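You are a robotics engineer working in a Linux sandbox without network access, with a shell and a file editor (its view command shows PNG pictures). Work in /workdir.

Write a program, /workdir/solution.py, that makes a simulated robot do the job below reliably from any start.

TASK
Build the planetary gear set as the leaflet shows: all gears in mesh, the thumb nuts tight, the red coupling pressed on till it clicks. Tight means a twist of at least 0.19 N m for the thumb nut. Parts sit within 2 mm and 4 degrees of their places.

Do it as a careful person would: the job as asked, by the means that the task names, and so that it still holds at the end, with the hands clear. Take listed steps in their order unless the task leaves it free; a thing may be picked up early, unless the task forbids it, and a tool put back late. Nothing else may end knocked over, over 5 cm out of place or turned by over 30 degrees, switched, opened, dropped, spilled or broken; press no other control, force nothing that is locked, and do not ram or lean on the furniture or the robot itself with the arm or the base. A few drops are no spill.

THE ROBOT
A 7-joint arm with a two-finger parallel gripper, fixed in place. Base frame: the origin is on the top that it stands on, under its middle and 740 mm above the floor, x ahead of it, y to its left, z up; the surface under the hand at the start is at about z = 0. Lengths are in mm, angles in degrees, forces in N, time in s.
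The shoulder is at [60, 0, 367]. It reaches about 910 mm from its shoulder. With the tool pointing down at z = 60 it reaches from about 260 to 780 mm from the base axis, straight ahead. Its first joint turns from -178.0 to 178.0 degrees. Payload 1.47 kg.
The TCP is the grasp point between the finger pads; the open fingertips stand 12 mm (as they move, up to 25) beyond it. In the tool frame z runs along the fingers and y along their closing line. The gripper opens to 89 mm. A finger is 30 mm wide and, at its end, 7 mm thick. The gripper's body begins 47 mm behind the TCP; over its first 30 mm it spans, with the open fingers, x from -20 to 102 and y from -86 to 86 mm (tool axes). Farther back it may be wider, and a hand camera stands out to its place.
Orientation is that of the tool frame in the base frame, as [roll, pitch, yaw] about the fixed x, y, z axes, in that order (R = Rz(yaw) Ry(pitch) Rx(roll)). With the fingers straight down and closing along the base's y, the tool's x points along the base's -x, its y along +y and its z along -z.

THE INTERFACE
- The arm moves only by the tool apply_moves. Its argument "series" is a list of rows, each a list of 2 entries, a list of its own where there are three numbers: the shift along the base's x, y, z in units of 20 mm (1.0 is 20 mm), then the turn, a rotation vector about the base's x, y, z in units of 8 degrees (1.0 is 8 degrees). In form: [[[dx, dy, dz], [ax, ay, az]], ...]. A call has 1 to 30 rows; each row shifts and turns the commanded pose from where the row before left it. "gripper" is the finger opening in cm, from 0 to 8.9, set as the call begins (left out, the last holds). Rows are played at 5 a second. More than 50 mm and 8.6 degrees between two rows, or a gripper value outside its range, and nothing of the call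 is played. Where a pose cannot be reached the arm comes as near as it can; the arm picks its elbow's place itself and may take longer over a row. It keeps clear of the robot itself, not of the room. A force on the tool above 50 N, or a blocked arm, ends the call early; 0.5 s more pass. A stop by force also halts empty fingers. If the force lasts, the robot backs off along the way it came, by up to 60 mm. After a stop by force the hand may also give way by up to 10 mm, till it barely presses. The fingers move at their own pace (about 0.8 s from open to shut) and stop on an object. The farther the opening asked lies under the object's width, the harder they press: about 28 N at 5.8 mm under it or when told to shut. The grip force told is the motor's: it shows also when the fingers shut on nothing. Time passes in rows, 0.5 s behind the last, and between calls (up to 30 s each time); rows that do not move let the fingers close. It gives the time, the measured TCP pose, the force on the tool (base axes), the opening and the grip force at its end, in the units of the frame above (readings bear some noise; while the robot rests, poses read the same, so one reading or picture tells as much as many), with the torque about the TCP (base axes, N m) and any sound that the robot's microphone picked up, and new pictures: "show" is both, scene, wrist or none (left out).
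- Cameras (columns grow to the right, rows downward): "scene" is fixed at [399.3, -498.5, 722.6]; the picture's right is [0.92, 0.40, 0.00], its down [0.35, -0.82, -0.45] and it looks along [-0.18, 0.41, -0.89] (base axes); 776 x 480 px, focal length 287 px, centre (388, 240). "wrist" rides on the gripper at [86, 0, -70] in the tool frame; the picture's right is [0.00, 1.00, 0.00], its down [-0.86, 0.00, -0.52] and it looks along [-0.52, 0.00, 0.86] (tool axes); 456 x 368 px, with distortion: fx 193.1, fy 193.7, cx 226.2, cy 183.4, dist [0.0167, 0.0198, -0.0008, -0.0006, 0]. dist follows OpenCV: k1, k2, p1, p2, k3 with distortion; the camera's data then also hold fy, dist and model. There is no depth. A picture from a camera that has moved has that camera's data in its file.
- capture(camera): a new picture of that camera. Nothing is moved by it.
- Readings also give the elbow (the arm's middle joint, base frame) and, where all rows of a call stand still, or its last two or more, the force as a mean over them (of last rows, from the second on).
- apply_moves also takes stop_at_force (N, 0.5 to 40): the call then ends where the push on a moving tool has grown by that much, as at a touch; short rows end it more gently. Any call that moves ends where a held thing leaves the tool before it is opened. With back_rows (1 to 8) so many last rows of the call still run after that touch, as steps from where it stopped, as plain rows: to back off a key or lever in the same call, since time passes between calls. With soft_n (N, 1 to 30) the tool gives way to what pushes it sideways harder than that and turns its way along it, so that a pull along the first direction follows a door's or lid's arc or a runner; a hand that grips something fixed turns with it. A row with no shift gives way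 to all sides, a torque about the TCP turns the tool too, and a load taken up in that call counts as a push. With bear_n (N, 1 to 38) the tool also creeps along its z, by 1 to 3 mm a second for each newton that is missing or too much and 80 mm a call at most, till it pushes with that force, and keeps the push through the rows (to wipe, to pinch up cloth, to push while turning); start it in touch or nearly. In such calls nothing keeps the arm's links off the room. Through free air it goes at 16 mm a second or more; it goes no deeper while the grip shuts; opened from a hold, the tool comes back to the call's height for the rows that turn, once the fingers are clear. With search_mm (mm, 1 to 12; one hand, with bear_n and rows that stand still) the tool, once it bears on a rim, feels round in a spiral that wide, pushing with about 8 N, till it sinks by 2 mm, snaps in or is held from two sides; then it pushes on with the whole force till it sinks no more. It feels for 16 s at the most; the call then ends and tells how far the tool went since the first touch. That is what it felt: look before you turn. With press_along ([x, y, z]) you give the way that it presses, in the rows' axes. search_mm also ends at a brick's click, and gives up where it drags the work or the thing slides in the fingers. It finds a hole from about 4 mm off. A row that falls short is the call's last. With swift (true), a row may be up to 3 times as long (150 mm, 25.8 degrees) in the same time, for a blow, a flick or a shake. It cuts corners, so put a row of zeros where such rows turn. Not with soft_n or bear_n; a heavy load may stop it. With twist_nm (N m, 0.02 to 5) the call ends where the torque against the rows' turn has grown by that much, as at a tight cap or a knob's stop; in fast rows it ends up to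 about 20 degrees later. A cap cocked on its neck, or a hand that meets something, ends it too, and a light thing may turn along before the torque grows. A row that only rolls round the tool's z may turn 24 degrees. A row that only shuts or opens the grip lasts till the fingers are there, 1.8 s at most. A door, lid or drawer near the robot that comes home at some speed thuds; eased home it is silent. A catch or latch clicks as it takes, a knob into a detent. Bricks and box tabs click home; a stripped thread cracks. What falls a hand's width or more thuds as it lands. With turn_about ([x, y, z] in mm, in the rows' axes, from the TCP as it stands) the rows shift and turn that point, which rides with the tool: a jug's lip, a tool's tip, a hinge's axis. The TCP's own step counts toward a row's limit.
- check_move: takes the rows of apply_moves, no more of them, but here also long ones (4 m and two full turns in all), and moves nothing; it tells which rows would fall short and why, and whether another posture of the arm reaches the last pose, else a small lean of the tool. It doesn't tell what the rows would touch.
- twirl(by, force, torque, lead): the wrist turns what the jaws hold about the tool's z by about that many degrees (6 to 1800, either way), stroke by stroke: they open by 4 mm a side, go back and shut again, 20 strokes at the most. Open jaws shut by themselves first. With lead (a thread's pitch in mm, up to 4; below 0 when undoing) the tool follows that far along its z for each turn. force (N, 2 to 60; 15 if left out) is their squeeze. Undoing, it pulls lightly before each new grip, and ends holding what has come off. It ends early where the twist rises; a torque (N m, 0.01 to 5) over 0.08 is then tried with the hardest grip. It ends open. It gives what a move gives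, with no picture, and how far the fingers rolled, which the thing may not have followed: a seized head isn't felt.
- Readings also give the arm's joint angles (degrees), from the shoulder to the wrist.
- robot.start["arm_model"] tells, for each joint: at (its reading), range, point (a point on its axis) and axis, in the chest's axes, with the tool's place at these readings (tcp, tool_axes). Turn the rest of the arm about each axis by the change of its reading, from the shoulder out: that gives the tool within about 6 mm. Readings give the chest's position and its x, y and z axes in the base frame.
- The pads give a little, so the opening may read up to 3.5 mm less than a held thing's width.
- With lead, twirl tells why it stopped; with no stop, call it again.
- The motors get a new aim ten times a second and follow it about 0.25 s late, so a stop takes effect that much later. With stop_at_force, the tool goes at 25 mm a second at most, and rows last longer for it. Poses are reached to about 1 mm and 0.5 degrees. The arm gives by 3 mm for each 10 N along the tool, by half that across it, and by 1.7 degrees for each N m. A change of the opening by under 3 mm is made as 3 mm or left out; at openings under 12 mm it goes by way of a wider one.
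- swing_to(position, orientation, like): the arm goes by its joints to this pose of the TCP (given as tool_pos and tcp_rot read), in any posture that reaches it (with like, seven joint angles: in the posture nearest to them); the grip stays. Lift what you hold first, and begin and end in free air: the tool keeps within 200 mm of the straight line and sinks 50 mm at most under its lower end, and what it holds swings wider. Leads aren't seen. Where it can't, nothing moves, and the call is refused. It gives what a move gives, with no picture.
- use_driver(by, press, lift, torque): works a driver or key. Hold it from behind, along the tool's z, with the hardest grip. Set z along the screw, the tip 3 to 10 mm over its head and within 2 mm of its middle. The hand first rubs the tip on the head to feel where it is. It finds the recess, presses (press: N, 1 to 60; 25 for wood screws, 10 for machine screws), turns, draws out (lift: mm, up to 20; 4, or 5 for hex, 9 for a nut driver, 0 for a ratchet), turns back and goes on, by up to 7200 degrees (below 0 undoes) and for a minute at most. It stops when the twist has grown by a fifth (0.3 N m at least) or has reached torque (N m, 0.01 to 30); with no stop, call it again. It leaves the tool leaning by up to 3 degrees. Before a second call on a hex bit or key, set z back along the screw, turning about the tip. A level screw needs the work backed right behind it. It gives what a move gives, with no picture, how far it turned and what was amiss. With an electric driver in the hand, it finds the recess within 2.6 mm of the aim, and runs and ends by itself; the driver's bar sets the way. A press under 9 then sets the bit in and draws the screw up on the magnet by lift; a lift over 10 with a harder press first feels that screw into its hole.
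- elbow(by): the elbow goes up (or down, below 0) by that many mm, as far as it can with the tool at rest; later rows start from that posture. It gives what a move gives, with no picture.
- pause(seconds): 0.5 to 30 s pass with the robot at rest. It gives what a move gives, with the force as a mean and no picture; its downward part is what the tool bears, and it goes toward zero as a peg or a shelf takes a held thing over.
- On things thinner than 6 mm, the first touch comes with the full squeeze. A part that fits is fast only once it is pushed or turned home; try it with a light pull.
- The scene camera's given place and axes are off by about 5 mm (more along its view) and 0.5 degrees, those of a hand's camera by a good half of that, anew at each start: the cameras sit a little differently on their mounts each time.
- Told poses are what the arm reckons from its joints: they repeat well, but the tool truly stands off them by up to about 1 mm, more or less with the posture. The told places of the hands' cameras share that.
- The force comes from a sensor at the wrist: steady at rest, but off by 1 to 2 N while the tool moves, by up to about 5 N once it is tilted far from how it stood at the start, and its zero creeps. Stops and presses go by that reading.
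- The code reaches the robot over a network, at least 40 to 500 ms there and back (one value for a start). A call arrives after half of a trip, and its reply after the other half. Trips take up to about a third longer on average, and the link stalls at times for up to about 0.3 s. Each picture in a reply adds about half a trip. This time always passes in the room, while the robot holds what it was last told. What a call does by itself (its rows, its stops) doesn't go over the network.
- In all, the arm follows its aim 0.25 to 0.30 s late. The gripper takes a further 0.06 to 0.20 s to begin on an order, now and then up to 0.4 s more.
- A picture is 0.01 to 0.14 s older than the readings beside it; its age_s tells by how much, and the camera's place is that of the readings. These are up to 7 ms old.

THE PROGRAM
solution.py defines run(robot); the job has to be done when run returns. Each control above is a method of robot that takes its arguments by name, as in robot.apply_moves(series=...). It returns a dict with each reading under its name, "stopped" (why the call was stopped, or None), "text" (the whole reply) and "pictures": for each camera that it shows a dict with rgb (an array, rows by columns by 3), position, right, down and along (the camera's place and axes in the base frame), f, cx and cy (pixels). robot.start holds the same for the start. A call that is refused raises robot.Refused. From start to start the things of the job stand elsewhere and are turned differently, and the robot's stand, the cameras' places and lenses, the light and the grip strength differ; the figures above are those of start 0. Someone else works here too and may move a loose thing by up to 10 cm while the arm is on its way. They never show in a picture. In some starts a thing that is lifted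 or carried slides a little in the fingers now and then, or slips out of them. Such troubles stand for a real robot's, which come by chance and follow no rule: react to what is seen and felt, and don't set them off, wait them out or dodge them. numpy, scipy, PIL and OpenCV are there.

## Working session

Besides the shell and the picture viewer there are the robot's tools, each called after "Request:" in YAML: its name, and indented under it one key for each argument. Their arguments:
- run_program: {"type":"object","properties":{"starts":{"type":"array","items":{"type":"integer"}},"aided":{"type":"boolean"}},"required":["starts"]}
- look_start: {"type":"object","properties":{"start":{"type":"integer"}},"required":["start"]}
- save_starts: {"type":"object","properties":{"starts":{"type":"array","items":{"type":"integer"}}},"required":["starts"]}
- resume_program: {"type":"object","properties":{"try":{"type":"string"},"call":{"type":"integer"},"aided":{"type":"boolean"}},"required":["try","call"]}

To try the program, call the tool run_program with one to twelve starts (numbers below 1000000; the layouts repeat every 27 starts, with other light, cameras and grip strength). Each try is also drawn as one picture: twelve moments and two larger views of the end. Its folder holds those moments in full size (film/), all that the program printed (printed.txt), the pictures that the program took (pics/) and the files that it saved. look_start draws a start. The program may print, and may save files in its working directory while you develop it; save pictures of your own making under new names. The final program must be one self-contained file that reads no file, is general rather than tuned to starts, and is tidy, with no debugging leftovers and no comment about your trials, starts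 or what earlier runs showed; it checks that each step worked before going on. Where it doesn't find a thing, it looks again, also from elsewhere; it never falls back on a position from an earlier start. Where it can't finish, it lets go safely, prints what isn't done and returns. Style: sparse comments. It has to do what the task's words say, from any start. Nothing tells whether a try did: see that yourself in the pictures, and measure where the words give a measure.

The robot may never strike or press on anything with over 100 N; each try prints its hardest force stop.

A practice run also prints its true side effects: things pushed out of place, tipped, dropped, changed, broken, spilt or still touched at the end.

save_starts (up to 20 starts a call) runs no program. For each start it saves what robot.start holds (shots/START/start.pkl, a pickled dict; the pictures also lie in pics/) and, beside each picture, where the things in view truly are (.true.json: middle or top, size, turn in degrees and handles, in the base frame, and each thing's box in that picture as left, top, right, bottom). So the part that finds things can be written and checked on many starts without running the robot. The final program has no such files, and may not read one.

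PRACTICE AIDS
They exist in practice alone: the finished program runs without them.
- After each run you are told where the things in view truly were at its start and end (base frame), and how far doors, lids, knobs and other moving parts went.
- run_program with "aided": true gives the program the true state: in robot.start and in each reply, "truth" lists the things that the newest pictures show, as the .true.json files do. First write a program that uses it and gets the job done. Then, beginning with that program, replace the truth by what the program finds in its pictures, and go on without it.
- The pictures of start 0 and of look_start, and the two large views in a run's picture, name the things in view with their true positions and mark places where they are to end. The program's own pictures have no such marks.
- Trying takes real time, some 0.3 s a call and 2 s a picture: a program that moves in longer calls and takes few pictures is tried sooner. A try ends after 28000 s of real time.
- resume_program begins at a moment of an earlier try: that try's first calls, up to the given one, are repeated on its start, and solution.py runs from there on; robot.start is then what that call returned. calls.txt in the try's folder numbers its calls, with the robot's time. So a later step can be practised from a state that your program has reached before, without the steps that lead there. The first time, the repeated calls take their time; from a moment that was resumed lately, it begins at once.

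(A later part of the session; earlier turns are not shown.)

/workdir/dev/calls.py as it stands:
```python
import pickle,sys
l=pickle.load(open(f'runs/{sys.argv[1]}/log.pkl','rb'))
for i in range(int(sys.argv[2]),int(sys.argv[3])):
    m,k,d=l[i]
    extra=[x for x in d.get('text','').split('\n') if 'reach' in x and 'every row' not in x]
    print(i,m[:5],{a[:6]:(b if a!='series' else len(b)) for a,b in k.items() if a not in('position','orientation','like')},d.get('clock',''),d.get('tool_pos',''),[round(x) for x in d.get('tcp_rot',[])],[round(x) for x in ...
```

Request:
run_program:
  starts: [101,124,105,118,103,122,112,121,116,117,106,110]
  aided: true

```text
start 101: the program ran to its end; ended at 1126 s after 661 calls; force stops 0; side effects: none; picture: runs/022_start101/film.png
truly, at the start (base frame, mm): planet carrier middle [491.0, 42.0, 32.0], turned 178.0 degrees; ring gear middle [673.0, 6.0, 7.0], turned -110.0 degrees; planet pin middle [505.0, 165.0, 25.0], turned 132.0 degrees; planet gear middle [291.0, 124.0, 12.0], turned -15.0 degrees; planet pin middle [158.0, 19.0, 25.0], turned 26.0 degrees; planet gear middle [406.0, 222.0, 12.0], turned -114.0 degrees; planet pin middle [378.0, -85.0, 25.0], turned -18.0 degrees; planet gear middle [303.0, -103.0, 12.0], turned 29.0 degrees; bronze bush middle [320.0, 29.0, 7.0], turned -3.0 degrees; sun gear middle [248.0, 31.0, 35.0], turned -34.0 degrees; carrier cover middle [846.0, 52.0, 9.0], turned -180.0 degrees; thumb nut middle [436.0, -106.0, 12.0], turned -171.0 degrees; thumb nut middle [607.0, 138.0, 12.0], turned 147.0 degrees; thumb nut middle [245.0, 181.0, 12.0], turned 1.0 degrees; drive coupling middle [651.0, 193.0, 13.0], turned 30.0 degrees; leaflet middle [432.0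, -283.0, 133.0], turned -174.0 degrees
truly, at the end (base frame, mm): planet carrier middle [491.0, 41.0, 32.0], turned 177.0 degrees; ring gear middle [492.0, 41.0, 29.0], turned -99.0 degrees; planet pin middle [490.0, 8.0, 30.0], turned 109.0 degrees; planet gear middle [463.0, 60.0, 34.0], turned 32.0 degrees; planet pin middle [463.0, 60.0, 30.0], turned 41.0 degrees; planet gear middle [490.0, 8.0, 34.0], turned -135.0 degrees; planet pin middle [522.0, 57.0, 30.0], turned -19.0 degrees; planet gear middle [522.0, 57.0, 34.0], turned 32.0 degrees; carrier cover middle [492.0, 42.0, 56.0], turned 177.0 degrees; thumb nut middle [459.0, 25.0, 65.0], turned -179.0 degrees; thumb nut middle [522.0, 22.0, 65.0], turned 99.0 degrees; thumb nut middle [493.0, 77.0, 65.0], turned 49.0 degrees; drive coupling middle [492.0, 42.0, 83.0], turned 26.0 degrees; leaflet middle [432.0, -283.0, 133.0], turned -174.0 degrees
The gear set is built.

start 124: the program ran to its end; ended at 1073 s after 660 calls; force stops 0; side effects: none; picture: runs/022_start124/film.png
truly, at the start (base frame, mm): planet carrier middle [514.0, 101.0, 32.0], turned 89.0 degrees; ring gear middle [709.0, 133.0, 7.0], turned -177.0 degrees; planet pin middle [472.0, -47.0, 25.0], turned -132.0 degrees; planet gear middle [570.0, -25.0, 12.0], turned 19.0 degrees; planet pin middle [243.0, 134.0, 25.0], turned -166.0 degrees; planet gear middle [450.0, 221.0, 12.0], turned -158.0 degrees; planet pin middle [584.0, -100.0, 25.0], turned 2.0 degrees; planet gear middle [311.0, 198.0, 12.0], turned 33.0 degrees; bronze bush middle [591.0, 217.0, 7.0], turned 179.0 degrees; sun gear middle [203.0, -119.0, 35.0], turned 178.0 degrees; carrier cover middle [881.0, -18.0, 9.0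], turned -89.0 degrees; thumb nut middle [629.0, 37.0, 12.0], turned -97.0 degrees; thumb nut middle [388.0, 49.0, 12.0], turned 107.0 degrees; thumb nut middle [438.0, -95.0, 12.0], turned -76.0 degrees; drive coupling middle [686.0, -5.0, 13.0], turned -50.0 degrees
truly, at the end (base frame, mm): planet carrier middle [511.0, 95.0, 32.0], turned 89.0 degrees; ring gear middle [511.0, 95.0, 29.0], turned -166.0 degrees; planet pin middle [477.0, 95.0, 30.0], turned -114.0 degrees; planet gear middle [528.0, 65.0, 34.0], turned 52.0 degrees; planet pin middle [529.0, 124.0, 30.0], turned 79.0 degrees; planet gear middle [477.0, 95.0, 34.0], turned -94.0 degrees; planet pin middle [528.0, 65.0, 30.0], turned 19.0 degrees; planet gear middle [529.0, 123.0, 34.0], turned 4.0 degrees; carrier cover middle [511.0, 94.0, 56.0], turned -31.0 degrees; thumb nut middle [493.0, 64.0, 65.0], turned -83.0 degrees; thumb nut middle [547.0, 94.0, 65.0], turned 81.0 degrees; thumb nut middle [494.0, 126.0, 65.0], turned -140.0 degrees; drive coupling middle [512.0, 95.0, 83.0], turned -47.0 degrees; leaflet middle [598.0, -267.0, 133.0], turned -168.0 degrees
cover: the fingers missed the cover
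The gear set is built.

start 105: the program ran to its end; ended at 1181 s after 660 calls; force stops 0; side effects: none; picture: runs/022_start105/film.png
truly, at the start (base frame, mm): planet carrier middle [385.0, -360.0, 32.0], turned -138.0 degrees; ring gear middle [509.0, -473.0, 7.0], turned 132.0 degrees; planet pin middle [292.0, -423.0, 25.0], turned 107.0 degrees; planet gear middle [274.0, 36.0, 12.0], turned 112.0 degrees; planet pin middle [446.0, -196.0, 25.0], turned -142.0 degrees; planet gear middle [520.0, -272.0, 12.0], turned -81.0 degrees; planet pin middle [62.0, -228.0, 25.0], turned -158.0 degrees; planet gear middle [210.0, -214.0, 12.0], turned 150.0 degrees; bronze bush middle [440.0, -566.0, 7.0], turned 139.0 degrees; sun gear middle [311.0, -38.0, 35.0], turned 35.0 degrees; carrier cover middle [629.0, -606.0, 9.0], turned 153.0 degrees; thumb nut middle [234.0, -348.0, 12.0], turned -119.0 degrees; thumb nut middle [361.0, -219.0, 12.0], turned -75.0 degrees; thumb nut middle [291.0, -127.0, 12.0], turned 75.0 degrees; drive coupling middle [651.0, -433.0, 13.0], turned -113.0 degrees; leaflet middle [168.0, -549.0, 133.0], turned 124.0 degrees
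truly, at the end (base frame, mm): planet carrier middle [385.0, -359.0, 32.0], turned -138.0 degrees; ring gear middle [385.0, -359.0, 29.0], turned 152.0 degrees; planet pin middle [396.0, -328.0, 30.0], turned 149.0 degrees; planet gear middle [352.0, -366.0, 34.0], turned 34.0 degrees; planet pin middle [407.0, -385.0, 30.0], turned -114.0 degrees; planet gear middle [407.0, -385.0, 34.0], turned 11.0 degrees; planet pin middle [352.0, -366.0, 30.0], turned -86.0 degrees; carrier cover middle [385.0, -359.0, 56.0], turned 100.0 degrees; thumb nut middle [374.0, -394.0, 65.0], turned 179.0 degrees; thumb nut middle [420.0, -352.0, 65.0], turned -72.0 degrees; thumb nut middle [361.0, -333.0, 65.0], turned 50.0 degrees; drive coupling middle [385.0, -360.0, 83.0], turned -121.0 degrees; leaflet middle [168.0, -549.0, 133.0], turned 124.0 degrees
The gear set is built.

start 118: the program ran to its end; ended at 777 s after 444 calls; force stops 0; side effects: none; picture: runs/022_start118/film.png
truly, at the start (base frame, mm): planet carrier middle [418.0, 328.0, 32.0], turned 41.0 degrees; ring gear middle [300.0, 118.0, 7.0], turned 28.0 degrees; planet pin middle [459.0, 182.0, 25.0], turned 48.0 degrees; planet gear middle [248.0, 383.0, 12.0], turned 51.0 degrees; planet pin middle [721.0, 408.0, 25.0], turned 98.0 degrees; planet gear middle [583.0, 304.0, 12.0], turned 165.0 degrees; planet pin middle [312.0, 397.0, 25.0], turned -99.0 degrees; planet gear middle [575.0, 568.0, 12.0], turned 66.0 degrees; bronze bush middle [161.0, 33.0, 7.0], turned -23.0 degrees; sun gear middle [509.0, 450.0, 13.0], turned 88.0 degrees; carrier cover middle [159.0, 244.0, 9.0], turned 120.0 degrees; thumb nut middle [578.0, 397.0, 12.0], turned -18.0 degrees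; thumb nut middle [383.0, 546.0, 12.0], turned -99.0 degrees; thumb nut middle [664.0, 533.0, 12.0], turned 140.0 degrees; drive coupling middle [200.0, 346.0, 13.0], turned 163.0 degrees; leaflet middle [173.0, 535.0, 133.0], turned 42.0 degrees
truly, at the end (base frame, mm): planet carrier middle [418.0, 328.0, 32.0], turned 41.0 degrees; ring gear middle [418.0, 328.0, 29.0], turned 3.0 degrees; planet pin middle [396.0, 353.0, 30.0], turned 52.0 degrees; planet gear middle [396.0, 353.0, 34.0], turned 61.0 degrees; planet pin middle [407.0, 296.0, 30.0], turned -106.0 degrees; planet gear middle [451.0, 335.0, 34.0], turned 61.0 degrees; sun gear middle [418.0, 328.0, 47.0], turned -140.0 degrees; carrier cover middle [418.0, 328.0, 57.0], turned 41.0 degrees; thumb nut middle [578.0, 397.0, 12.0], turned -18.0 degrees; thumb nut middle [444.0, 352.0, 65.0], turned 47.0 degrees; thumb nut middle [664.0, 533.0, 12.0], turned 140.0 degrees; drive coupling middle [200.0, 346.0, 13.0], turned 163.0 degrees; leaflet middle [173.0, 535.0, 133.0], turned 42.0 degrees
pin: the pin slipped out of the fingers
nut: the fingers do not get around the nut
nut: the fingers do not get around the nut
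nut: the fingers do not get around the nut
nut: the fingers do not get around the nut
nut: the fingers do not get around the nut
nut: the fingers do not get around the nut
nut: the fingers do not get around the nut
nut: the fingers do not get around the nut
nut: the fingers do not get around the nut
nut: the fingers do not get around the nut
nut: the fingers do not get around the nut
nut: the fingers do not get around the nut
Stopped: the nut could not be fitted. Not done: nut, nut, nut, coupling

start 103: the program ran to its end; ended at 1341 s after 746 calls; force stops 0; side effects: none; picture: runs/022_start103/film.png
truly, at the start (base frame, mm): planet carrier middle [548.0, -21.0, 32.0], turned -93.0 degrees; ring gear middle [740.0, 13.0, 7.0], turned 48.0 degrees; planet pin middle [314.0, 7.0, 25.0], turned 136.0 degrees; planet gear middle [370.0, -96.0, 12.0], turned 6.0 degrees; planet pin middle [546.0, -156.0, 25.0], turned -123.0 degrees; planet gear middle [472.0, -167.0, 12.0], turned 32.0 degrees; planet pin middle [245.0, -273.0, 9.0], turned 169.0 degrees; planet gear middle [283.0, -282.0, 12.0], turned 94.0 degrees; sun gear middle [272.0, 75.0, 35.0], turned 79.0 degrees; carrier cover middle [722.0, -164.0, 9.0], turned 103.0 degrees; thumb nut middle [243.0, -120.0, 12.0], turned 74.0 degrees; thumb nut middle [366.0, 12.0, 12.0], turned 95.0 degrees; thumb nut middle [442.0, -245.0, 12.0], turned 122.0 degrees; drive coupling middle [601.0, -168.0, 13.0], turned 137.0 degrees
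truly, at the end (base frame, mm): planet carrier middle [545.0, -27.0, 32.0], turned -92.0 degrees; ring gear middle [545.0, -27.0, 29.0], turned 28.0 degrees; planet pin middle [529.0, 3.0, 30.0], turned 111.0 degrees; planet gear middle [527.0, -56.0, 34.0], turned -16.0 degrees; planet pin middle [578.0, -28.0, 30.0], turned -127.0 degrees; planet gear middle [579.0, -28.0, 34.0], turned -63.0 degrees; planet pin middle [527.0, -56.0, 30.0], turned -45.0 degrees; planet gear middle [529.0, 3.0, 34.0], turned 128.0 degrees; carrier cover middle [545.0, -27.0, 56.0], turned 149.0 degrees; thumb nut middle [509.0, -26.0, 65.0], turned 87.0 degrees; thumb nut middle [564.0, 3.0, 65.0], turned 128.0 degrees; thumb nut middle [562.0, -59.0, 65.0], turned 55.0 degrees; drive coupling middle [545.0, -27.0, 83.0], turned 148.0 degrees; leaflet middle [562.0, -423.0, 133.0], turned 180.0 degrees
cover: the cover slipped out of the fingers
cover: the cover is not on its seat
The gear set is built.

start 122: the program ran to its end; ended at 1360 s after 725 calls; force stops 0; side effects: none; picture: runs/022_start122/film.png
truly, at the start (base frame, mm): planet carrier middle [460.0, -25.0, 32.0], turned -84.0 degrees; ring gear middle [648.0, 13.0, 7.0], turned 98.0 degrees; planet pin middle [304.0, -253.0, 25.0], turned -94.0 degrees; planet gear middle [428.0, -153.0, 12.0], turned -12.0 degrees; planet pin middle [193.0, -259.0, 25.0], turned -10.0 degrees; planet gear middle [362.0, -186.0, 12.0], turned 89.0 degrees; planet pin middle [504.0, -183.0, 25.0], turned -56.0 degrees; planet gear middle [164.0, -104.0, 12.0], turned -72.0 degrees; bronze bush middle [346.0, -35.0, 7.0], turned 4.0 degrees; sun gear middle [296.0, -146.0, 35.0], turned -38.0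 degrees; carrier cover middle [615.0, -189.0, 9.0], turned -156.0 degrees; thumb nut middle [225.0, -172.0, 12.0], turned -110.0 degrees; thumb nut middle [266.0, -50.0, 12.0], turned 147.0 degrees; thumb nut middle [210.0, 61.0, 12.0], turned 122.0 degrees; drive coupling middle [827.0, -76.0, 13.0], turned -168.0 degrees; leaflet middle [383.0, -411.0, 133.0], turned -177.0 degrees
truly, at the end (base frame, mm): planet carrier middle [459.0, -24.0, 32.0], turned -84.0 degrees; ring gear middle [459.0, -24.0, 29.0], turned 91.0 degrees; planet pin middle [439.0, 3.0, 30.0], turned -50.0 degrees; planet gear middle [493.0, -21.0, 34.0], turned -69.0 degrees; planet pin middle [445.0, -55.0, 30.0], turned -31.0 degrees; planet gear middle [438.0, 3.0, 34.0], turned 123.0 degrees; planet pin middle [492.0, -21.0, 30.0], turned -80.0 degrees; planet gear middle [445.0, -55.0, 34.0], turned -92.0 degrees; carrier cover middle [459.0, -24.0, 56.0], turned 157.0 degrees; thumb nut middle [480.0, -53.0, 65.0], turned -102.0 degrees; thumb nut middle [423.0, -28.0, 65.0], turned 118.0 degrees; thumb nut middle [473.0, 9.0, 65.0], turned 142.0 degrees; drive coupling middle [459.0, -24.0, 83.0], turned -158.0 degrees; leaflet middle [383.0, -411.0, 133.0], turned -177.0 degrees
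nut: the arm did not get through: out of reach
nut: the nut is not where it was seen
The gear set is built.

start 112: the program ran to its end; ended at 1208 s after 714 calls; force stops 0; side effects: none; picture: runs/022_start112/film.png
truly, at the start (base frame, mm): planet carrier middle [474.0, 53.0, 32.0], turned 1.0 degrees; ring gear middle [699.0, 124.0, 7.0], turned -67.0 degrees; planet pin middle [443.0, -76.0, 25.0], turned 167.0 degrees; planet gear middle [517.0, -90.0, 12.0], turned 174.0 degrees; planet pin middle [313.0, 214.0, 25.0], turned 25.0 degrees; planet gear middle [275.0, 131.0, 12.0], turned 40.0 degrees; planet pin middle [391.0, -75.0, 25.0], turned 97.0 degrees; planet gear middle [215.0, 32.0, 12.0], turned -140.0 degrees; bronze bush middle [864.0, 56.0, 7.0], turned -17.0 degrees; sun gear middle [272.0, -50.0, 40.0], turned 20.0 degrees; carrier cover middle [696.0, -58.0, 9.0], turned -167.0 degrees; thumb nut middle [339.0, 17.0, 12.0], turned -24.0 degrees; thumb nut middle [221.0, 201.0, 12.0], turned -169.0 degrees; thumb nut middle [366.0, 73.0, 12.0], turned -155.0 degrees; drive coupling middle [836.0, 134.0, 13.0], turned -143.0 degrees; leaflet middle [527.0, -266.0, 133.0], turned -171.0 degrees
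truly, at the end (base frame, mm): planet carrier middle [471.0, 51.0, 32.0], turned 1.0 degrees; ring gear middle [472.0, 50.0, 29.0], turned -34.0 degrees; planet pin middle [470.0, 84.0, 30.0], turned 170.0 degrees; planet gear middle [470.0, 85.0, 34.0], turned 171.0 degrees; planet pin middle [501.0, 34.0, 30.0], turned -1.0 degrees; planet pin middle [442.0, 33.0, 30.0], turned 97.0 degrees; planet gear middle [501.0, 34.0, 34.0], turned -92.0 degrees; carrier cover middle [471.0, 51.0, 56.0], turned -119.0 degrees; thumb nut middle [440.0, 68.0, 65.0], turned -65.0 degrees; thumb nut middle [472.0, 15.0, 65.0], turned 113.0 degrees; thumb nut middle [502.0, 69.0, 65.0], turned -164.0 degrees; drive coupling middle [471.0, 51.0, 83.0], turned -148.0 degrees; leaflet middle [527.0, -266.0, 133.0], turned -171.0 degrees
ring: the ring is not where it was seen
The gear set is built.

start 121: the program ran to its end; ended at 1292 s after 712 calls; force stops 0; side effects: none; picture: runs/022_start121/film.png
truly, at the start (base frame, mm): planet carrier middle [476.0, 94.0, 32.0], turned 11.0 degrees; ring gear middle [267.0, -89.0, 7.0], turned 95.0 degrees; planet pin middle [521.0, -38.0, 25.0], turned 74.0 degrees; planet gear middle [674.0, -35.0, 12.0], turned -61.0 degrees; planet pin middle [771.0, 286.0, 25.0], turned -138.0 degrees; planet gear middle [620.0, 61.0, 12.0], turned -44.0 degrees; planet pin middle [499.0, 222.0, 25.0], turned -175.0 degrees; planet gear middle [608.0, -111.0, 12.0], turned 17.0 degrees; bronze bush middle [281.0, 25.0, 7.0], turned 27.0 degrees; sun gear middle [816.0, 150.0, 40.0], turned 0.0 degrees; carrier cover middle [229.0, 197.0, 9.0], turned -80.0 degrees; thumb nut middle [714.0, 87.0, 12.0], turned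 143.0 degrees; thumb nut middle [735.0, -70.0, 12.0], turned 112.0 degrees; thumb nut middle [611.0, -44.0, 12.0], turned -37.0 degrees; drive coupling middle [348.0, 102.0, 13.0], turned 43.0 degrees; leaflet middle [525.0, 379.0, 133.0], turned -3.0 degrees
truly, at the end (base frame, mm): planet carrier middle [475.0, 94.0, 32.0], turned 11.0 degrees; ring gear middle [475.0, 95.0, 29.0], turned 177.0 degrees; planet pin middle [469.0, 127.0, 30.0], turned 68.0 degrees; planet gear middle [508.0, 83.0, 34.0], turned 4.0 degrees; planet pin middle [507.0, 83.0, 30.0], turned 163.0 degrees; planet gear middle [449.0, 72.0, 34.0], turned -117.0 degrees; planet pin middle [450.0, 73.0, 30.0], turned 169.0 degrees; planet gear middle [469.0, 127.0, 34.0], turned 29.0 degrees; carrier cover middle [475.0, 94.0, 56.0], turned -109.0 degrees; thumb nut middle [441.0, 106.0, 65.0], turned 92.0 degrees; thumb nut middle [482.0, 59.0, 65.0], turned 6.0 degrees; thumb nut middle [503.0, 118.0, 65.0], turned -46.0 degrees; drive coupling middle [476.0, 94.0, 83.0], turned 20.0 degrees; leaflet middle [525.0, 379.0, 133.0], turned -3.0 degrees
pin: the pin slipped out of the fingers
cover: the cover slipped out of the fingers
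The gear set is built.

start 116: the program ran to its end; ended at 1312 s after 717 calls; force stops 0; side effects: none; picture: runs/022_start116/film.png
truly, at the start (base frame, mm): planet carrier middle [491.0, 33.0, 32.0], turned -162.0 degrees; ring gear middle [834.0, -31.0, 7.0], turned -14.0 degrees; planet pin middle [264.0, 154.0, 25.0], turned 60.0 degrees; planet gear middle [355.0, 116.0, 12.0], turned 80.0 degrees; planet pin middle [250.0, -86.0, 25.0], turned 147.0 degrees; planet gear middle [372.0, 194.0, 12.0], turned -58.0 degrees; planet pin middle [351.0, 64.0, 25.0], turned -95.0 degrees; planet gear middle [182.0, 25.0, 12.0], turned -178.0 degrees; bronze bush middle [708.0, 27.0, 7.0], turned 168.0 degrees; sun gear middle [448.0, -103.0, 35.0], turned -80.0 degrees; carrier cover middle [483.0, 200.0, 9.0], turned 8.0 degrees; thumb nut middle [209.0, 179.0, 12.0], turned -17.0 degrees; thumb nut middle [266.0, 49.0, 12.0], turned -112.0 degrees; thumb nut middle [363.0, -66.0, 12.0], turned 101.0 degrees; drive coupling middle [642.0, 190.0, 13.0], turned 166.0 degrees; leaflet middle [440.0, -282.0, 133.0], turned -175.0 degrees
truly, at the end (base frame, mm): planet carrier middle [487.0, 39.0, 32.0], turned -160.0 degrees; ring gear middle [487.0, 39.0, 29.0], turned 84.0 degrees; planet pin middle [509.0, 65.0, 30.0], turned 54.0 degrees; planet gear middle [509.0, 65.0, 34.0], turned 49.0 degrees; planet pin middle [455.0, 44.0, 30.0], turned -170.0 degrees; planet gear middle [499.0, 7.0, 34.0], turned -47.0 degrees; planet pin middle [499.0, 7.0, 30.0], turned -82.0 degrees; planet gear middle [454.0, 44.0, 34.0], turned -119.0 degrees; carrier cover middle [488.0, 38.0, 56.0], turned -39.0 degrees; thumb nut middle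 [523.0, 32.0, 65.0], turned -43.0 degrees; thumb nut middle [475.0, 72.0, 65.0], turned -73.0 degrees; thumb nut middle [464.0, 11.0, 65.0], turned 134.0 degrees; drive coupling middle [488.0, 39.0, 83.0], turned 163.0 degrees; leaflet middle [440.0, -282.0, 133.0], turned -175.0 degrees
planet: the fingers missed the planet
The gear set is built.

start 117: the program ran to its end; ended at 1127 s after 637 calls; force stops 0; side effects: none; picture: runs/022_start117/film.png
truly, at the start (base frame, mm): planet carrier middle [295.0, -440.0, 32.0], turned -50.0 degrees; ring gear middle [534.0, -527.0, 7.0], turned 153.0 degrees; planet pin middle [387.0, -310.0, 25.0], turned 110.0 degrees; planet gear middle [131.0, -228.0, 12.0], turned -2.0 degrees; planet pin middle [202.0, -549.0, 25.0], turned 132.0 degrees; planet gear middle [162.0, -382.0, 12.0], turned -33.0 degrees; planet pin middle [64.0, -195.0, 25.0], turned 169.0 degrees; planet gear middle [224.0, -189.0, 12.0], turned -97.0 degrees; bronze bush middle [439.0, -353.0, 7.0], turned -114.0 degrees; sun gear middle [211.0, -332.0, 35.0], turned 180.0 degrees; carrier cover middle [403.0, -680.0, 9.0], turned -62.0 degrees; thumb nut middle [341.0, -244.0, 12.0], turned 42.0 degrees; thumb nut middle [154.0, -506.0, 12.0], turned 54.0 degrees; thumb nut middle [53.0, -413.0, 12.0], turned 69.0 degrees; drive coupling middle [361.0, -553.0, 13.0], turned -137.0 degrees; leaflet middle [20.0, -650.0, 133.0], turned 140.0 degrees
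truly, at the end (base frame, mm): planet carrier middle [292.0, -438.0, 32.0], turned -50.0 degrees; ring gear middle [292.0, -438.0, 29.0], turned 79.0 degrees; planet pin middle [317.0, -416.0, 30.0], turned 126.0 degrees; planet gear middle [298.0, -471.0, 34.0], turned 78.0 degrees; planet pin middle [260.0, -427.0, 30.0], turned 159.0 degrees; planet gear middle [318.0, -416.0, 34.0], turned -18.0 degrees; planet pin middle [298.0, -471.0, 30.0], turned -180.0 degrees; carrier cover middle [292.0, -438.0, 56.0], turned -50.0 degrees; thumb nut middle [264.0, -461.0, 65.0], turned -37.0 degrees; thumb nut middle [285.0, -403.0, 65.0], turned 20.0 degrees; thumb nut middle [326.0, -450.0, 65.0], turned 129.0 degrees; drive coupling middle [292.0, -438.0, 83.0], turned -138.0 degrees; leaflet middle [20.0, -650.0, 133.0], turned 140.0 degrees
ring: the ring is not where it was seen
The gear set is built.

start 106: the program ran to its end; ended at 1441 s after 837 calls; force stops 0; side effects: none; picture: runs/022_start106/film.png
truly, at the start (base frame, mm): planet carrier middle [503.0, 126.0, 32.0], turned 79.0 degrees; ring gear middle [708.0, 38.0, 7.0], turned 119.0 degrees; planet pin middle [483.0, -112.0, 25.0], turned 52.0 degrees; planet gear middle [264.0, 145.0, 12.0], turned -34.0 degrees; planet pin middle [544.0, -46.0, 25.0], turned 104.0 degrees; planet gear middle [253.0, -17.0, 12.0], turned 72.0 degrees; planet pin middle [398.0, -44.0, 25.0], turned 116.0 degrees; planet gear middle [399.0, -100.0, 12.0], turned 100.0 degrees; bronze bush middle [496.0, -54.0, 7.0], turned 11.0 degrees; sun gear middle [276.0, 56.0, 35.0], turned 109.0 degrees; carrier cover middle [846.0, -115.0, 9.0], turned 3.0 degrees; thumb nut middle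 [598.0, -160.0, 12.0], turned -13.0 degrees; thumb nut middle [257.0, -154.0, 12.0], turned 92.0 degrees; thumb nut middle [331.0, 44.0, 12.0], turned 8.0 degrees; drive coupling middle [853.0, -25.0, 13.0], turned 34.0 degrees
truly, at the end (base frame, mm): planet carrier middle [503.0, 126.0, 32.0], turned 79.0 degrees; ring gear middle [503.0, 126.0, 29.0], turned 134.0 degrees; planet pin middle [525.0, 151.0, 30.0], turned -155.0 degrees; planet gear middle [515.0, 93.0, 34.0], turned -26.0 degrees; planet pin middle [470.0, 132.0, 30.0], turned 131.0 degrees; planet gear middle [526.0, 152.0, 34.0], turned 45.0 degrees; planet pin middle [514.0, 94.0, 30.0], turned 138.0 degrees; planet gear middle [469.0, 132.0, 34.0], turned 166.0 degrees; carrier cover middle [503.0, 126.0, 56.0], turned 79.0 degrees; thumb nut middle [492.0, 160.0, 65.0], turned -105.0 degrees; thumb nut middle [538.0, 119.0, 65.0], turned 113.0 degrees; thumb nut middle [479.0, 99.0, 65.0], turned 3.0 degrees; drive coupling middle [503.0, 126.0, 83.0], turned 55.0 degrees
pin: the pin slipped out of the fingers
cover: the cover is not where it was seen
cover: the cover slipped out of the fingers
nut: the nut slipped out of the fingers
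The gear set is built.

start 110: the program ran to its end; ended at 1251 s after 684 calls; force stops 0; side effects: none; picture: runs/022_start110/film.png
truly, at the start (base frame, mm): planet carrier middle [530.0, -41.0, 32.0], turned 167.0 degrees; ring gear middle [708.0, 37.0, 7.0], turned 90.0 degrees; planet pin middle [559.0, -179.0, 25.0], turned 32.0 degrees; planet gear middle [339.0, 23.0, 12.0], turned 143.0 degrees; planet pin middle [401.0, -88.0, 25.0], turned 90.0 degrees; planet gear middle [175.0, -10.0, 12.0], turned -10.0 degrees; planet pin middle [403.0, -219.0, 25.0], turned -79.0 degrees; planet gear middle [270.0, -213.0, 12.0], turned -58.0 degrees; bronze bush middle [699.0, -90.0, 7.0], turned 178.0 degrees; sun gear middle [184.0, -150.0, 40.0], turned 180.0 degrees; carrier cover middle [711.0, -257.0, 9.0], turned 103.0 degrees; thumb nut middle [434.0, -173.0, 12.0], turned 174.0 degrees; thumb nut middle [561.0, 104.0, 12.0], turned 135.0 degrees; thumb nut middle [396.0, -38.0, 12.0], turned 73.0 degrees; drive coupling middle [857.0, 17.0, 13.0], turned -138.0 degrees; leaflet middle [407.0, -372.0, 133.0], turned 178.0 degrees
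truly, at the end (base frame, mm): planet carrier middle [521.0, -42.0, 32.0], turned 169.0 degrees; ring gear middle [521.0, -41.0, 29.0], turned 89.0 degrees; planet pin middle [553.0, -31.0, 30.0], turned 25.0 degrees; planet gear middle [553.0, -31.0, 34.0], turned -96.0 degrees; planet pin middle [496.0, -19.0, 30.0], turned 87.0 degrees; planet gear middle [496.0, -19.0, 34.0], turned 46.0 degrees; planet pin middle [515.0, -75.0, 30.0], turned -72.0 degrees; planet gear middle [515.0, -75.0, 34.0], turned -48.0 degrees; carrier cover middle [521.0, -41.0, 56.0], turned 169.0 degrees; thumb nut middle [487.0, -53.0, 65.0], turned 164.0 degrees; thumb nut middle [548.0, -65.0, 65.0], turned 81.0 degrees; thumb nut middle [528.0, -6.0, 65.0], turned 115.0 degrees; drive coupling middle [522.0, -42.0, 83.0], turned -143.0 degrees; leaflet middle [407.0, -372.0, 133.0], turned 178.0 degrees
The gear set is built.
```

```bash
cd /workdir; grep -n "" runs/022_start118/notes.txt | sed -n '/fit sun/,$p' | cut -c1-260 | tail -75 | head -62
```

```text
179:305 t534  feel left 0.27 side [0.58 0.15] F [ 0.   0.1 -0.1] False
180:306 t535 GRASP sun [433.52 169.15   0.  ] tilt 0.0 cost -10.3 op 12.2 gf 27.3 off [0.48 0.25 0.38] q [ 15.  23.   7. 140. -10.  17.   7.]
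181:309 t541 hold sun 0.51 [-0.23  0.35 62.18] err[ 0.8 -1.   0.1] lean 0.8/0 dyaw -0.3
182:309 t541  match ring 0.71 err[-0.2 -1.6  0.1] lean 0.0/0 dyaw 0.1
183:309 t541 track True [417.81 326.4    0.11] 41.17
184:311 t544  feel left 0.21 side [0.47 0.3 ] F [ 0.  -0.2 -1.2] False
185:312 t545 hold sun 0.55 [-0.08  0.55 62.1 ] err[ 0.2 -1.5 -0.1] lean 0.4/1 dyaw -0.8
186:312 t545  match ring 0.73 err[ 0.  -1.4  0.2] lean 0.0/0 dyaw 0.1
187:312 t545 track True [418.02 326.55   0.18] 41.14
188:313 t548  feel left 6.02 side [0.29 0.02] F [0.3 0.  0.3] True
189:313 t548 INSERT sun 0 True foot [ 0.2  -0.37 13.03] q [ 29.  31.  12. 124. -13.  28.  27.]
190:317 t554  match ring 0.75 err[ 0.  -1.5  0.2] lean 0.0/0 dyaw 0.1
191:317 t554 track True [418.02 326.53   0.17] 41.19
192:317 t554  match sun 0.52 err[ 1.  -1.5  0.7] lean 0.0/0 dyaw -0.5
193:317 t554 ==== fit cover 0
194:320 t565  feel left 0.58 side [0.37 0.  ] F [-0.1 -0.3  0.2] False
195:321 t566 sight cover 1.62 edge 0.74 moved [ 0.25 -0.05  0.  ] err[ 0.7 -1.1 -0.2] lean 0.0/0 dyaw 0.0
196:324 t572  feel left 0.69 side [0.03 0.05] F [ 0.3 -0.5  0. ] False
197:325 t574 GRASP cover [159.71 242.86   0.  ] tilt 10.0 cost 22.03 op 29.4 gf 27.9 off [-0.37  0.05  0.59] q [ 40.  19.  19. 160. -30.  14.  21.]
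198:328 t586 hold cover 0.66 [10.35  1.17 35.99] err[ 0.1 -1.5 -0.4] lean 0.3/0 dyaw -0.6
199:328 t586 track True [417.93 326.35   0.29] 41.11
200:330 t591  feel left 5.1 side [ 0.43 -0.02] F [-0.2  0.  -0.2] True
201:330 t591 INSERT cover 0 True foot [ 0.19 -0.25 47.09] q [ 22.  32.  18. 120.  -4.  36.  53.]
202:334 t598 track True [417.79 326.89  -0.2 ] 41.21
203:334 t598  match cover 0.6 err[-0.2 -1.1 -0.4] lean 0.0/0 dyaw 0.3
204:334 t598 ==== fit nut 0
205:337 t605  feel left 0.01 side [ 0.21 -0.01] F [ 0.3 -0.3 -0.2] False
206:338 t606 sight nut 1.6 edge 0.66 moved [ 0.92 -0.02  0.  ] err[ 0.2 -1.3 -0.3] lean 0.0/0
207:341 t610  feel left 0.11 side [-0.1  -0.08] F [ 0.3 -0.4  0.3] False
208:342 t612 GRASP nut [383.2  544.68   0.  ] tilt 0.0 cost 2.27 op 24.3 gf 28.5 off [-0.    0.02  0.21] q [ 52.  57.   9.  82. -11.  42.  86.]
209:345 t617 hold nut 0.69 [-0.21  0.11 33.56] err[ 0.5 -1.2 -0.7] lean 1.1/1
210:345 t617 track True [418.31 326.93   0.2 ] 41.34
211:347 t619  feel left -0.34 side [-0.12 -0.01] F [ 0.1 -0.4 -0.9] False
212:348 t620 hold nut 0.74 [-0.16  0.2  33.38] err[ 0.7 -1.2  0.7] lean 0.6/1
213:348 t620 track True [418.17 326.76   0.27] 41.29
214:352 t624  feel left 8.86 side [0.3  0.65] F [-0.3 -1.6 -0.8] True
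215:353 t642   call apply_moves {'bear_n': 8, 'search_mm': 4, 'press_along': [0, 0, -1]} [430.3 361.   93.6] | None | ['the tool went since the first touch: [0.0, -1.4, 0.0]']
216:354 t642   STOP [430.3 360.8  93.7] [-1.7 12.5  2.4] 
217:354 t642 INSERT nut 0 True foot [-0.02 -0.43 60.05] q [ 19.  34.  26. 116. -24.  35.  -1.]
218:358 t649 track True [417.97 326.64  -0.13] 41.21
219:363 t655  feel left 10.04 side [0.94 0.18] F [ 0.6 -0.5  1.6] True
220:363 t655 RECOVER <run_path>.Trouble: the fingers do not get around the nut
221:367 t661 track True [418.13 326.48  -0.34] 41.18
222:369 t665  feel left 10.13 side [0.56 0.45] F [ 0.3 -0.6  1.7] True
223:369 t665 RECOVER <run_path>.Trouble: the fingers do not get around the nut
224:373 t670 track True [417.92 326.47  -0.16] 41.13
225:375 t674  feel left 7.95 side [0.74 0.06] F [ 0.4 -0.8  0.6] True
226:375 t674 RECOVER <run_path>.Trouble: the fingers do not get around the nut
227:379 t680 track True [418.08 326.56  -0.19] 41.17
228:381 t684  feel left 6.09 side [ 0.61 -0.43] F [0.  0.1 1.3] True
229:381 t684 RECOVER <run_path>.Trouble: the fingers do not get around the nut
230:385 t690 track True [417.87 326.49  -0.33] 41.3
231:387 t694  feel left 6.32 side [-0.11 -0.09] F [ 0.1 -0.6  0.7] True
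232:387 t694 RECOVER <run_path>.Trouble: the fingers do not get around the nut
233:391 t699 track True [417.8  326.51  -0.26] 41.2
234:393 t703  feel left 6.16 side [0.8  0.51] F [-0.1 -0.7  1.4] True
235:393 t703 RECOVER <run_path>.Trouble: the fingers do not get around the nut
236:397 t709 track True [418.04 326.41  -0.02] 41.21
237:401 t715  feel left 5.9 side [0.26 0.71] F [-0.5 -0.3  1.1] True
238:401 t715 RECOVER <run_path>.Trouble: the fingers do not get around the nut
239:405 t721 track True [417.94 326.57  -0.05] 41.27
240:407 t725  feel left 6.04 side [0.6  0.04] F [-0.2 -0.6  1.3] True
```

View /workdir/runs/022_start118/film.png

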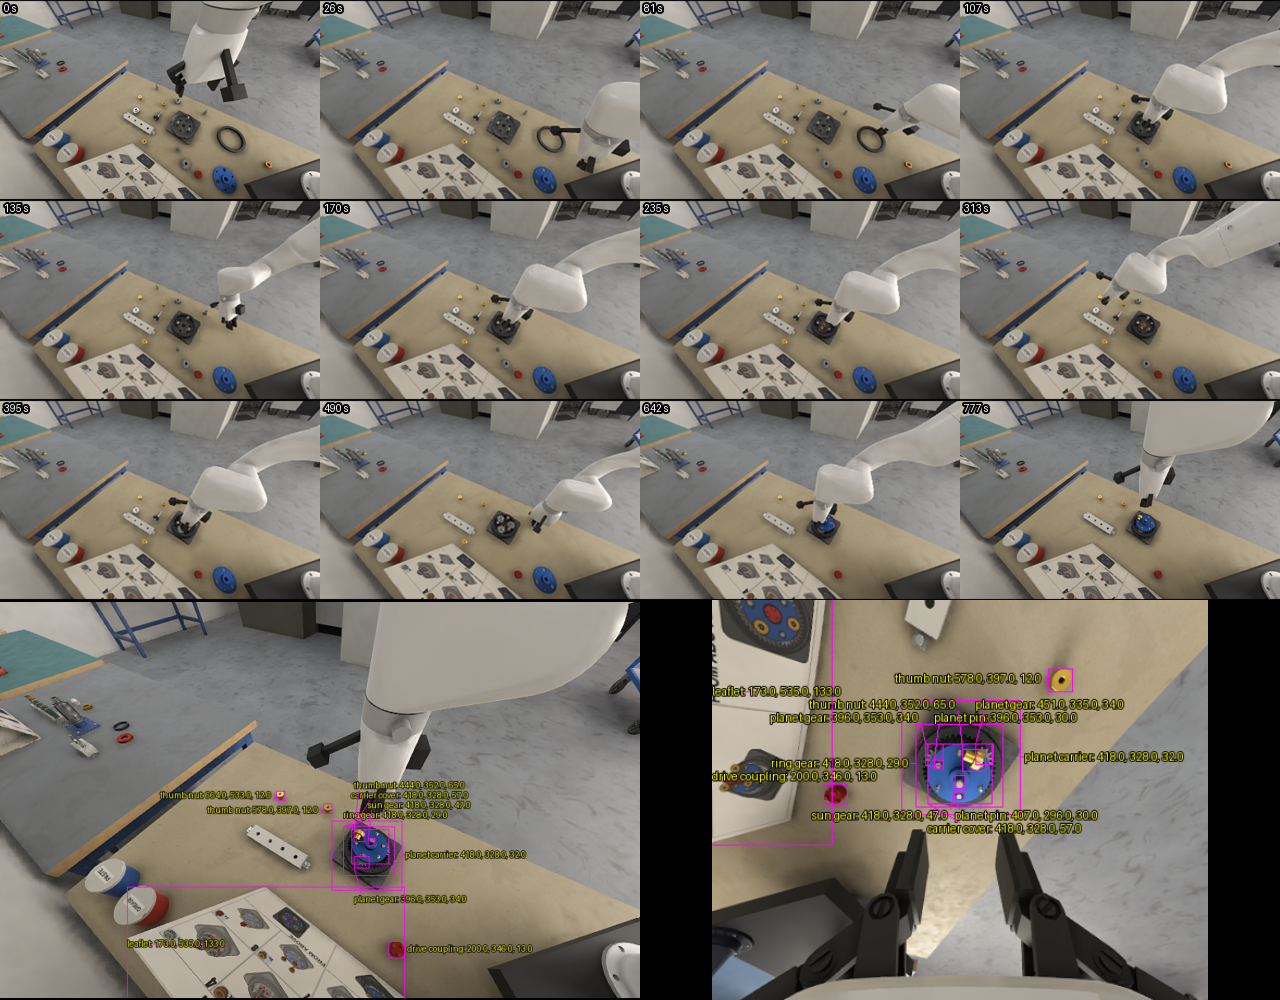

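```bash
cd /workdir; python3 dev/calls.py 022_start118 348 359 | cut -c1-260; cat dev/t21.py | head -40; grep -h "bear_n" runs/02[02]_*/notes.txt runs/018*/notes.txt | wc -l; grep -A2 -B1 "bear_n" runs/02[02]_*/notes.txt runs/018*/notes.txt | grep -v "^--" | sed 's/call apply_moves.*0, -1\]}//; s/runs\///; s/notes.txt//; s/the tool went since the first touch//; s/ q \[.*//' | cut -c1-170 | head -90
```

```text
348 apply {'series': 1, 'show': 'wrist'} 620.0 [430.1, 361.8, 103.4] [-180, 1, 60] [19, 34, 26, 115, -24, 38, 1]    
349 apply {'series': 1, 'stop_a': 10} 620.9 [430.0, 362.8, 102.8] [180, 2, 60] [20, 34, 26, 115, -24, 39, 2]    
350 apply {'series': 1, 'stop_a': 10} 621.7 [430.4, 361.5, 103.8] [180, 2, 60] [19, 34, 26, 115, -24, 39, 1]    
351 apply {'series': 1, 'stop_a': 10} 622.5 [430.5, 361.7, 103.4] [-180, 2, 61] [19, 34, 26, 114, -24, 39, 0]    
352 apply {'series': 7, 'stop_a': 5} 624.3 [430.4, 362.7, 96.5] [180, 2, 60] [20, 35, 26, 115, -24, 37, 1] stopped in row 6: the force on the tool changed by as much a   
353 apply {'series': 3, 'bear_n': 8, 'search': 4, 'press_': [0, 0, -1]} 641.7 [430.3, 361.0, 93.6] [-180, 0, 62] [19, 34, 26, 116, -25, 36, -1]    
354 apply {'series': 1} 642.5 [430.3, 360.8, 93.7] [-179, 0, 62] [19, 34, 26, 116, -24, 35, -1]    
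355 apply {'series': 1, 'grippe': 2.9} 644.0 [430.2, 360.9, 93.6] [-179, 0, 62] [19, 34, 26, 116, -24, 35, -1]    
356 apply {'series': 4} 645.5 [432.5, 350.1, 129.4] [180, 2, 62] [17, 29, 27, 117, -22, 40, -3]    
357 apply {'series': 5, 'grippe': 7.0} 647.8 [417.1, 337.1, 133.5] [-180, -5, 43] [18, 22, 25, 128, -18, 28, 13]    
358 apply {'series': 1, 'show': 'wrist'} 648.6 [417.2, 337.1, 133.4] [-180, -5, 43] [18, 22, 25, 128, -18, 28, 13]    
"""lying parts: sight, grasp, first look at the hold; compares with the truth's tilt"""
import pickle,sys,glob,re
exec(open('solution.py').read().split('\nimport pickle, time')[0])
np.set_printoptions(precision=1,suppress=True,linewidth=150)
NM={'planet pin':'pin','planet gear':'planet','bronze bush':'bush','sun gear':'sun','thumb nut':'nut','drive coupling':'coupling'}
P=lambda d:Pose(np.array(d['tool_pos']),Rotation.from_euler('xyz',d['tcp_rot'],degrees=True).as_matrix())
try: D=pickle.load(open('dev/lying.pkl','rb'))
except Exception:
    D=[]
    for f in sorted(glob.glob('runs/0[12][890]_start*/notes.txt')):
        N=open(f).read().split('\n'); l=None
        for a,b in zip([x for x in N if 'GRASP' in x or ' sight ' in x or 'HUNT' in x],[x for x in N if 'GRASP' in x or ' sight ' in x or 'HUNT' in x][1:]):
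            m=re.search(r'lean ([\d.]+)/(\d+)',a)
            if ' sight ' in a and 'GRASP' in b and m and 30<float(m[2])<160:
                l=l or pickle.load(open(f.replace('notes.txt','log.pkl'),'rb')); mount=pickle.load(open(f.replace('notes.txt','states.pkl'),'rb'))[-1]['mount']
                s,g=int(a.split()[0]),int(b.split()[0]); H=[i for i in range(g+1,min(g+22,len(l))) if (l[i][2].get('pictures') or {}).get('wrist') and abs(l[i][2]['opening']-l[g][2]['opening'])<1.5]
                if H: D.append((f.split('/')[1],s,a.split()[3],mount,l[s][2],l[g][2],[l[h][2] for h in H[:3]]))
    pickle.dump(D,open('dev/lying.pkl','wb'))
def V(d,mount):
    p=d['pictures']['wrist']; return View(dict(p,rgb=cv2.imdecode(p['rgb'],1)),mount,P(d),d['opening'])
tot={}
for run,s,kind,mount,ds,dg,H in D:
    if len(sys.argv)>1 and kind not in sys.argv: continue
    near=lambda d:min((t for t in d['truth'] if NM.get(t['name'])==kind),key=lambda t:np.linalg.norm(np.array(t['centre'])-P(d)([0,0,25 if d is not ds else 70])),default=None)
    v=V(ds,mount); t=near(ds); lean,foot=min(RESTS[kind],key=lambda r:abs(r[0]-t['tilt']))
    th=appraise([v],best_fit([v],kind,np.array(t['centre'])*(1,1,0),lean,foot),3)
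    pose=P(dg).inverse()@th.pose; skew=np.degrees(np.arcsin(pose.axis[1]))
    if abs(pose.axis[1])<0.7: pose=pose.moved(0,np.degrees(np.cross(pose.axis,unit(pose.axis*(1,0,1))))); pose.p[1]=0
    held=Thing(kind,pose); out=[]
    for d in H:
        w=V(d,mount); t2=near(d)
        if not t2: continue
        fits=hold_fits(w,held); sc=[edge_scores([w],held.shape,w.tool@f)[0] for f in fits]; b=int(sc[1]>sc[0]+0.04)
        e0=(w.tool@held.pose).lean-t2['tilt']; e=(w.tool@fits[b]).lean-t2['tilt']; out.append(f'{e0:.0f}>{e:.0f} ({sc[0]:.2f} {sc[1]:.2f})'); tot.setdefault(kind,[]).append(abs(e))
    print(run,s,kind,f'sight {th.score:.2f} edge {edge_scores([v],th.shape,th.pose)[0]:.2f} err',th.pose([0,0,th.shape.height/2])-t['centre'],'|',*out)
print({k:(round(np.mean(v),1),int((np.array(v)>4).sum()),len(v)) for k,v in tot.items()})
119
020_start55/-106 t190  feel left 13.39 side [-0.11  0.23] F [-0.2  0.2 -0.6] True
020_start55/:107 t208    [561.6  42.   62. ] | None | [': [-5.2, 0.5, -0.7]']
020_start55/-108 t209 INSERT pin 1 True foot [ 3.84 -0.2   4.14]
020_start55/-112 t214  match ring 0.74 err[-0.8 -1.   0.2] lean 0.0/0 dyaw 0.2
020_start55/-129 t241  feel left 14.64 side [0.35 0.17] F [ 0.8 -0.3  0.5] True
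020_start55/:130 t245    [505.9  35.4  67.9] | stopped in row 3: it sank and bears again, or is held from two sides; the commanded pose is now the measured one | [': [-1.
020_start55/-131 t246 INSERT pin 2 True foot [0.39 0.41 4.54]
020_start55/-135 t252  match ring 0.73 err[-1. -1. -0.] lean 0.0/0 dyaw 0.3
020_start55/-228 t386  feel left 20.59 side [0.3  0.52] F [-0.3  0.  -0.7] True
020_start55/:229 t400    [543.5  23.7  80.9] | stopped in row 3: it sank and bears again, or is held from two sides; the commanded pose is now the measured one | [': [3.4
020_start55/:231 t417    [538.3  21.1  74.7] | None | [': [-5.2, -2.4, -6.0]']
020_start55/-232 t418 INSERT sun 0 True foot [-0.79 -0.54 13.78]
020_start55/-236 t425  match ring 0.73 err[-0.7  0.3  0.3] lean 0.0/0 dyaw -0.4
020_start55/-257 t456  feel left 12.07 side [-0.89  0.26] F [ 1.8  2.7 -0.6] True
020_start55/:258 t474    [536.   24.   83.3] | None | [': [0.6, 2.0, -4.3]']
020_start55/:260 t491    [535.5  24.8  79.3] | None | [': [-0.5, 0.6, -4.1]']
020_start55/-261 t492 INSERT cover 0 True foot [ 1.24 -2.75 45.46]
020_start55/-265 t498 track True [536.53  21.56  -0.05] -172.25
020_start55/-389 t703  feel left 8.14 side [-0.19  0.08] F [-0.8  0.2 -0.9] True
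020_start55/:390 t711    [570.4   8.1  93.2] | stopped in row 3: it sank and bears again, or is held from two sides; the commanded pose is now the measured one | [': [0.8
020_start55/-391 t712 INSERT nut 1 True foot [-1.78  0.85 58.47]
020_start55/-395 t718 track True [536.28  21.73   0.53] -172.29
020_start55/-614 t1086  feel left 11.84 side [-0.12  1.44] F [-1.2  0.1  1.3] True
020_start55/:615 t1103    [537.9  22.8 108.6] | None | [': [-0.1, 0.6, -4.6]']
020_start55/-616 t1104 INSERT coupling 0 True foot [ 0.33 -1.67 73.15]
020_start55/-620 t1110 track True [536.14  21.44   0.81] -172.26
020_start56/-66 t130  feel left 11.81 side [ 0.07 -0.08] F [-0.3 -0.1 -0.5] True
020_start56/:67 t147    [512.8 -44.   39.9] | None | [': [-5.9, 2.3, 0.4]']
020_start56/-68 t148 INSERT bush 0 True foot [ 4.84 -1.25  8.16]
020_start56/-72 t154  match ring 0.68 err[-1.  -1.7 -0. ] lean 0.0/0 dyaw -0.8
020_start56/-109 t205  feel left 14.14 side [-0.22  0.29] F [-0.8  0.1  0.2] True
020_start56/:110 t223    [560.5 -30.9  61.6] | None | [': [3.2, -0.3, -1.0]']
020_start56/-111 t224 INSERT pin 1 True foot [-3.3  -0.85  4.04]
020_start56/-115 t229  match ring 0.7 err[-1.1 -1.6 -0.1] lean 0.0/0 dyaw -0.7
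020_start56/-672 t1111  feel left 11.61 side [-0.2   0.14] F [ 0.2 -0.2  1.2] True
020_start56/:673 t1128    [524.6 -40.2 103.5] | None | [': [-0.5, 0.1, -4.7]']
020_start56/-674 t1129 INSERT coupling 0 True foot [-0.3   0.04 73.52]
020_start56/-678 t1134 track True [525.01 -40.54   0.66] -193.62
020_start61/-127 t249  feel left 7.61 side [ 0.17 -0.64] F [-0.7  0.1  0.6] True
020_start61/:128 t266    [522.6 -67.5  63.2] | None | [': [2.0, -3.1, -1.1]']
020_start61/-129 t267 INSERT pin 0 True foot [-1.39  3.54  5.42]
020_start61/-133 t274  match ring 0.68 err[ 0.5  2.  -0.5] lean 0.0/0 dyaw -0.4
020_start61/-765 t1299  feel left 11.59 side [0.39 0.25] F [ 0.3 -0.2  2.9] True
020_start61/:766 t1316    [506.8 -34.6 103.9] | None | [': [0.2, 0.0, -4.9]']
020_start61/-767 t1317 INSERT coupling 0 True foot [-0.21  0.06 73.8 ]
020_start61/-771 t1322 track True [506.46 -34.21   0.53] -154.14
020_start63/-86 t180  feel left 13.54 side [0.08 0.05] F [-0.2  0.3 -0.2] True
020_start63/:87 t197    [ 320.9 -416.2   61.5] | None | [': [-0.1, 1.7, -1.3]']
020_start63/-88 t199 INSERT pin 0 True foot [-1.16  0.58  3.54]
020_start63/-92 t206  match ring 0.7 err[-0.1  0.6 -0.3] lean 0.0/0 dyaw 0.2
020_start63/-128 t268  feel left 15.06 side [-0.2  -0.08] F [-0.4  0.1 -0.2] True
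020_start63/:129 t274    [ 301.5 -467.6   66.8] | stopped in row 3: it sank and bears again, or is held from two sides; the commanded pose is now the measured one | [': [
020_start63/-130 t275 INSERT pin 2 True foot [-0.35  0.57  5.03]
020_start63/-134 t283  match ring 0.69 err[-0.1  0.7  0.2] lean 0.0/0 dyaw 0.2
020_start63/-620 t1205  feel left 12.12 side [ 0.39 -0.44] F [-0.9  2.4  1.5] True
020_start63/:621 t1214    [ 293.2 -438.   104.4] | stopped in row 3: it sank and bears again, or is held from two sides; the commanded pose is now the measured one | [': 
020_start63/-622 t1215 INSERT coupling 0 True foot [-0.12  0.07 73.75]
020_start63/-626 t1222 track True [ 294.51 -439.05    0.61] -49.25
020_start64/-118 t238  feel left 12.23 side [0.12 0.51] F [ 0.3 -0.3  0. ] True
020_start64/:119 t241    [406.4 325.   39.4] | stopped in row 3: it sank and bears again, or is held from two sides; the commanded pose is now the measured one | [': [-0.
020_start64/-120 t242 INSERT bush 0 True foot [-0.23  0.08  6.63]
020_start64/-124 t247  match ring 0.75 err[-0.1  0.2  0.2] lean 0.0/0 dyaw -0.6
020_start64/-183 t332  feel left 14.12 side [-0.28 -0.12] F [-0.1  0.  -0.4] True
020_start64/:184 t334    [451.  335.5  66.8] | stopped in row 3: it sank and bears again, or is held from two sides; the commanded pose is now the measured one | [': [-0.
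020_start64/-185 t335 INSERT pin 2 True foot [ 0.04 -0.3   4.62]
020_start64/-189 t341  match ring 0.74 err[-0.3  0.3 -0. ] lean 0.0/0 dyaw -0.6
020_start64/-1180 t1904  feel left 10.98 side [0.59 0.27] F [-0.1 -0.4  0.6] True
020_start64/:1181 t1921    [417.2 328.1 103.3] | None | [': [0.0, 0.1, -4.6]']
020_start64/-1182 t1922 INSERT coupling 0 True foot [ 0.32 -0.11 72.57]
020_start64/-1186 t1928 track True [416.63 328.41   0.49] 40.83
020_start67/-401 t646  feel left 8.96 side [0.2  0.41] F [ 0.2 -0.2 -0.7] True
020_start67/:402 t663    [439.4 107.8  91.1] | None | [': [-2.2, 1.6, -1.1]']
020_start67/-403 t664 INSERT nut 1 True foot [-2.14  1.87 58.75]
020_start67/-407 t670 track True [473.17  96.4   -0.08] 10.47
020_start67/-635 t1049  feel left 11.93 side [0.53 0.09] F [-0.8  0.1  1.5] True
020_start67/:636 t1066    [473.4  96.3 103.6] | None | [': [-0.6, 0.0, -4.9]']
020_start67/-637 t1067 INSERT coupling 0 True foot [-0.49  0.29 73.33]
020_start67/-641 t1073 track True [473.48  96.48   0.8 ] 10.21
020_start68/-93 t186  feel left 12.03 side [0.26 0.48] F [-1.  -0.1  0.5] True
020_start68/:94 t189    [449.  -26.4  40.4] | stopped in row 3: it sank and bears again, or is held from two sides; the commanded pose is now the measured one | [': [-1.0
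020_start68/-95 t190 INSERT bush 0 True foot [-0.56 -0.75  6.73]
020_start68/-99 t194  match ring 0.73 err[ 0.3 -0.1  0.6] lean 0.0/0 dyaw -0.5
020_start68/-671 t1103  feel left 13.57 side [-0.14  0.11] F [ 0.5 -1.2 -0.4] True
020_start68/:672 t1120    [459.1 -24.1 108.1] | None | [': [-0.9, 0.3, -4.3]']
020_start68/-673 t1121 INSERT coupling 0 True foot [-0.26 -0.33 74.16]
020_start68/-677 t1127 track True [460.68 -23.67   0.78] -83.94
020_start74/-82 t156  feel left 14.2 side [-0.26 -0.48] F [ 0.3  0.  -0.6] True
020_start74/:83 t174    [487.5   9.3  61.3] | None | [': [-2.2, 0.6, -1.2]']
020_start74/-84 t174 INSERT pin 0 True foot [ 2.03 -0.72  3.39]
020_start74/-88 t180  match ring 0.74 err[-0.2 -0.4  0.2] lean 0.0/0 dyaw -0.1
```

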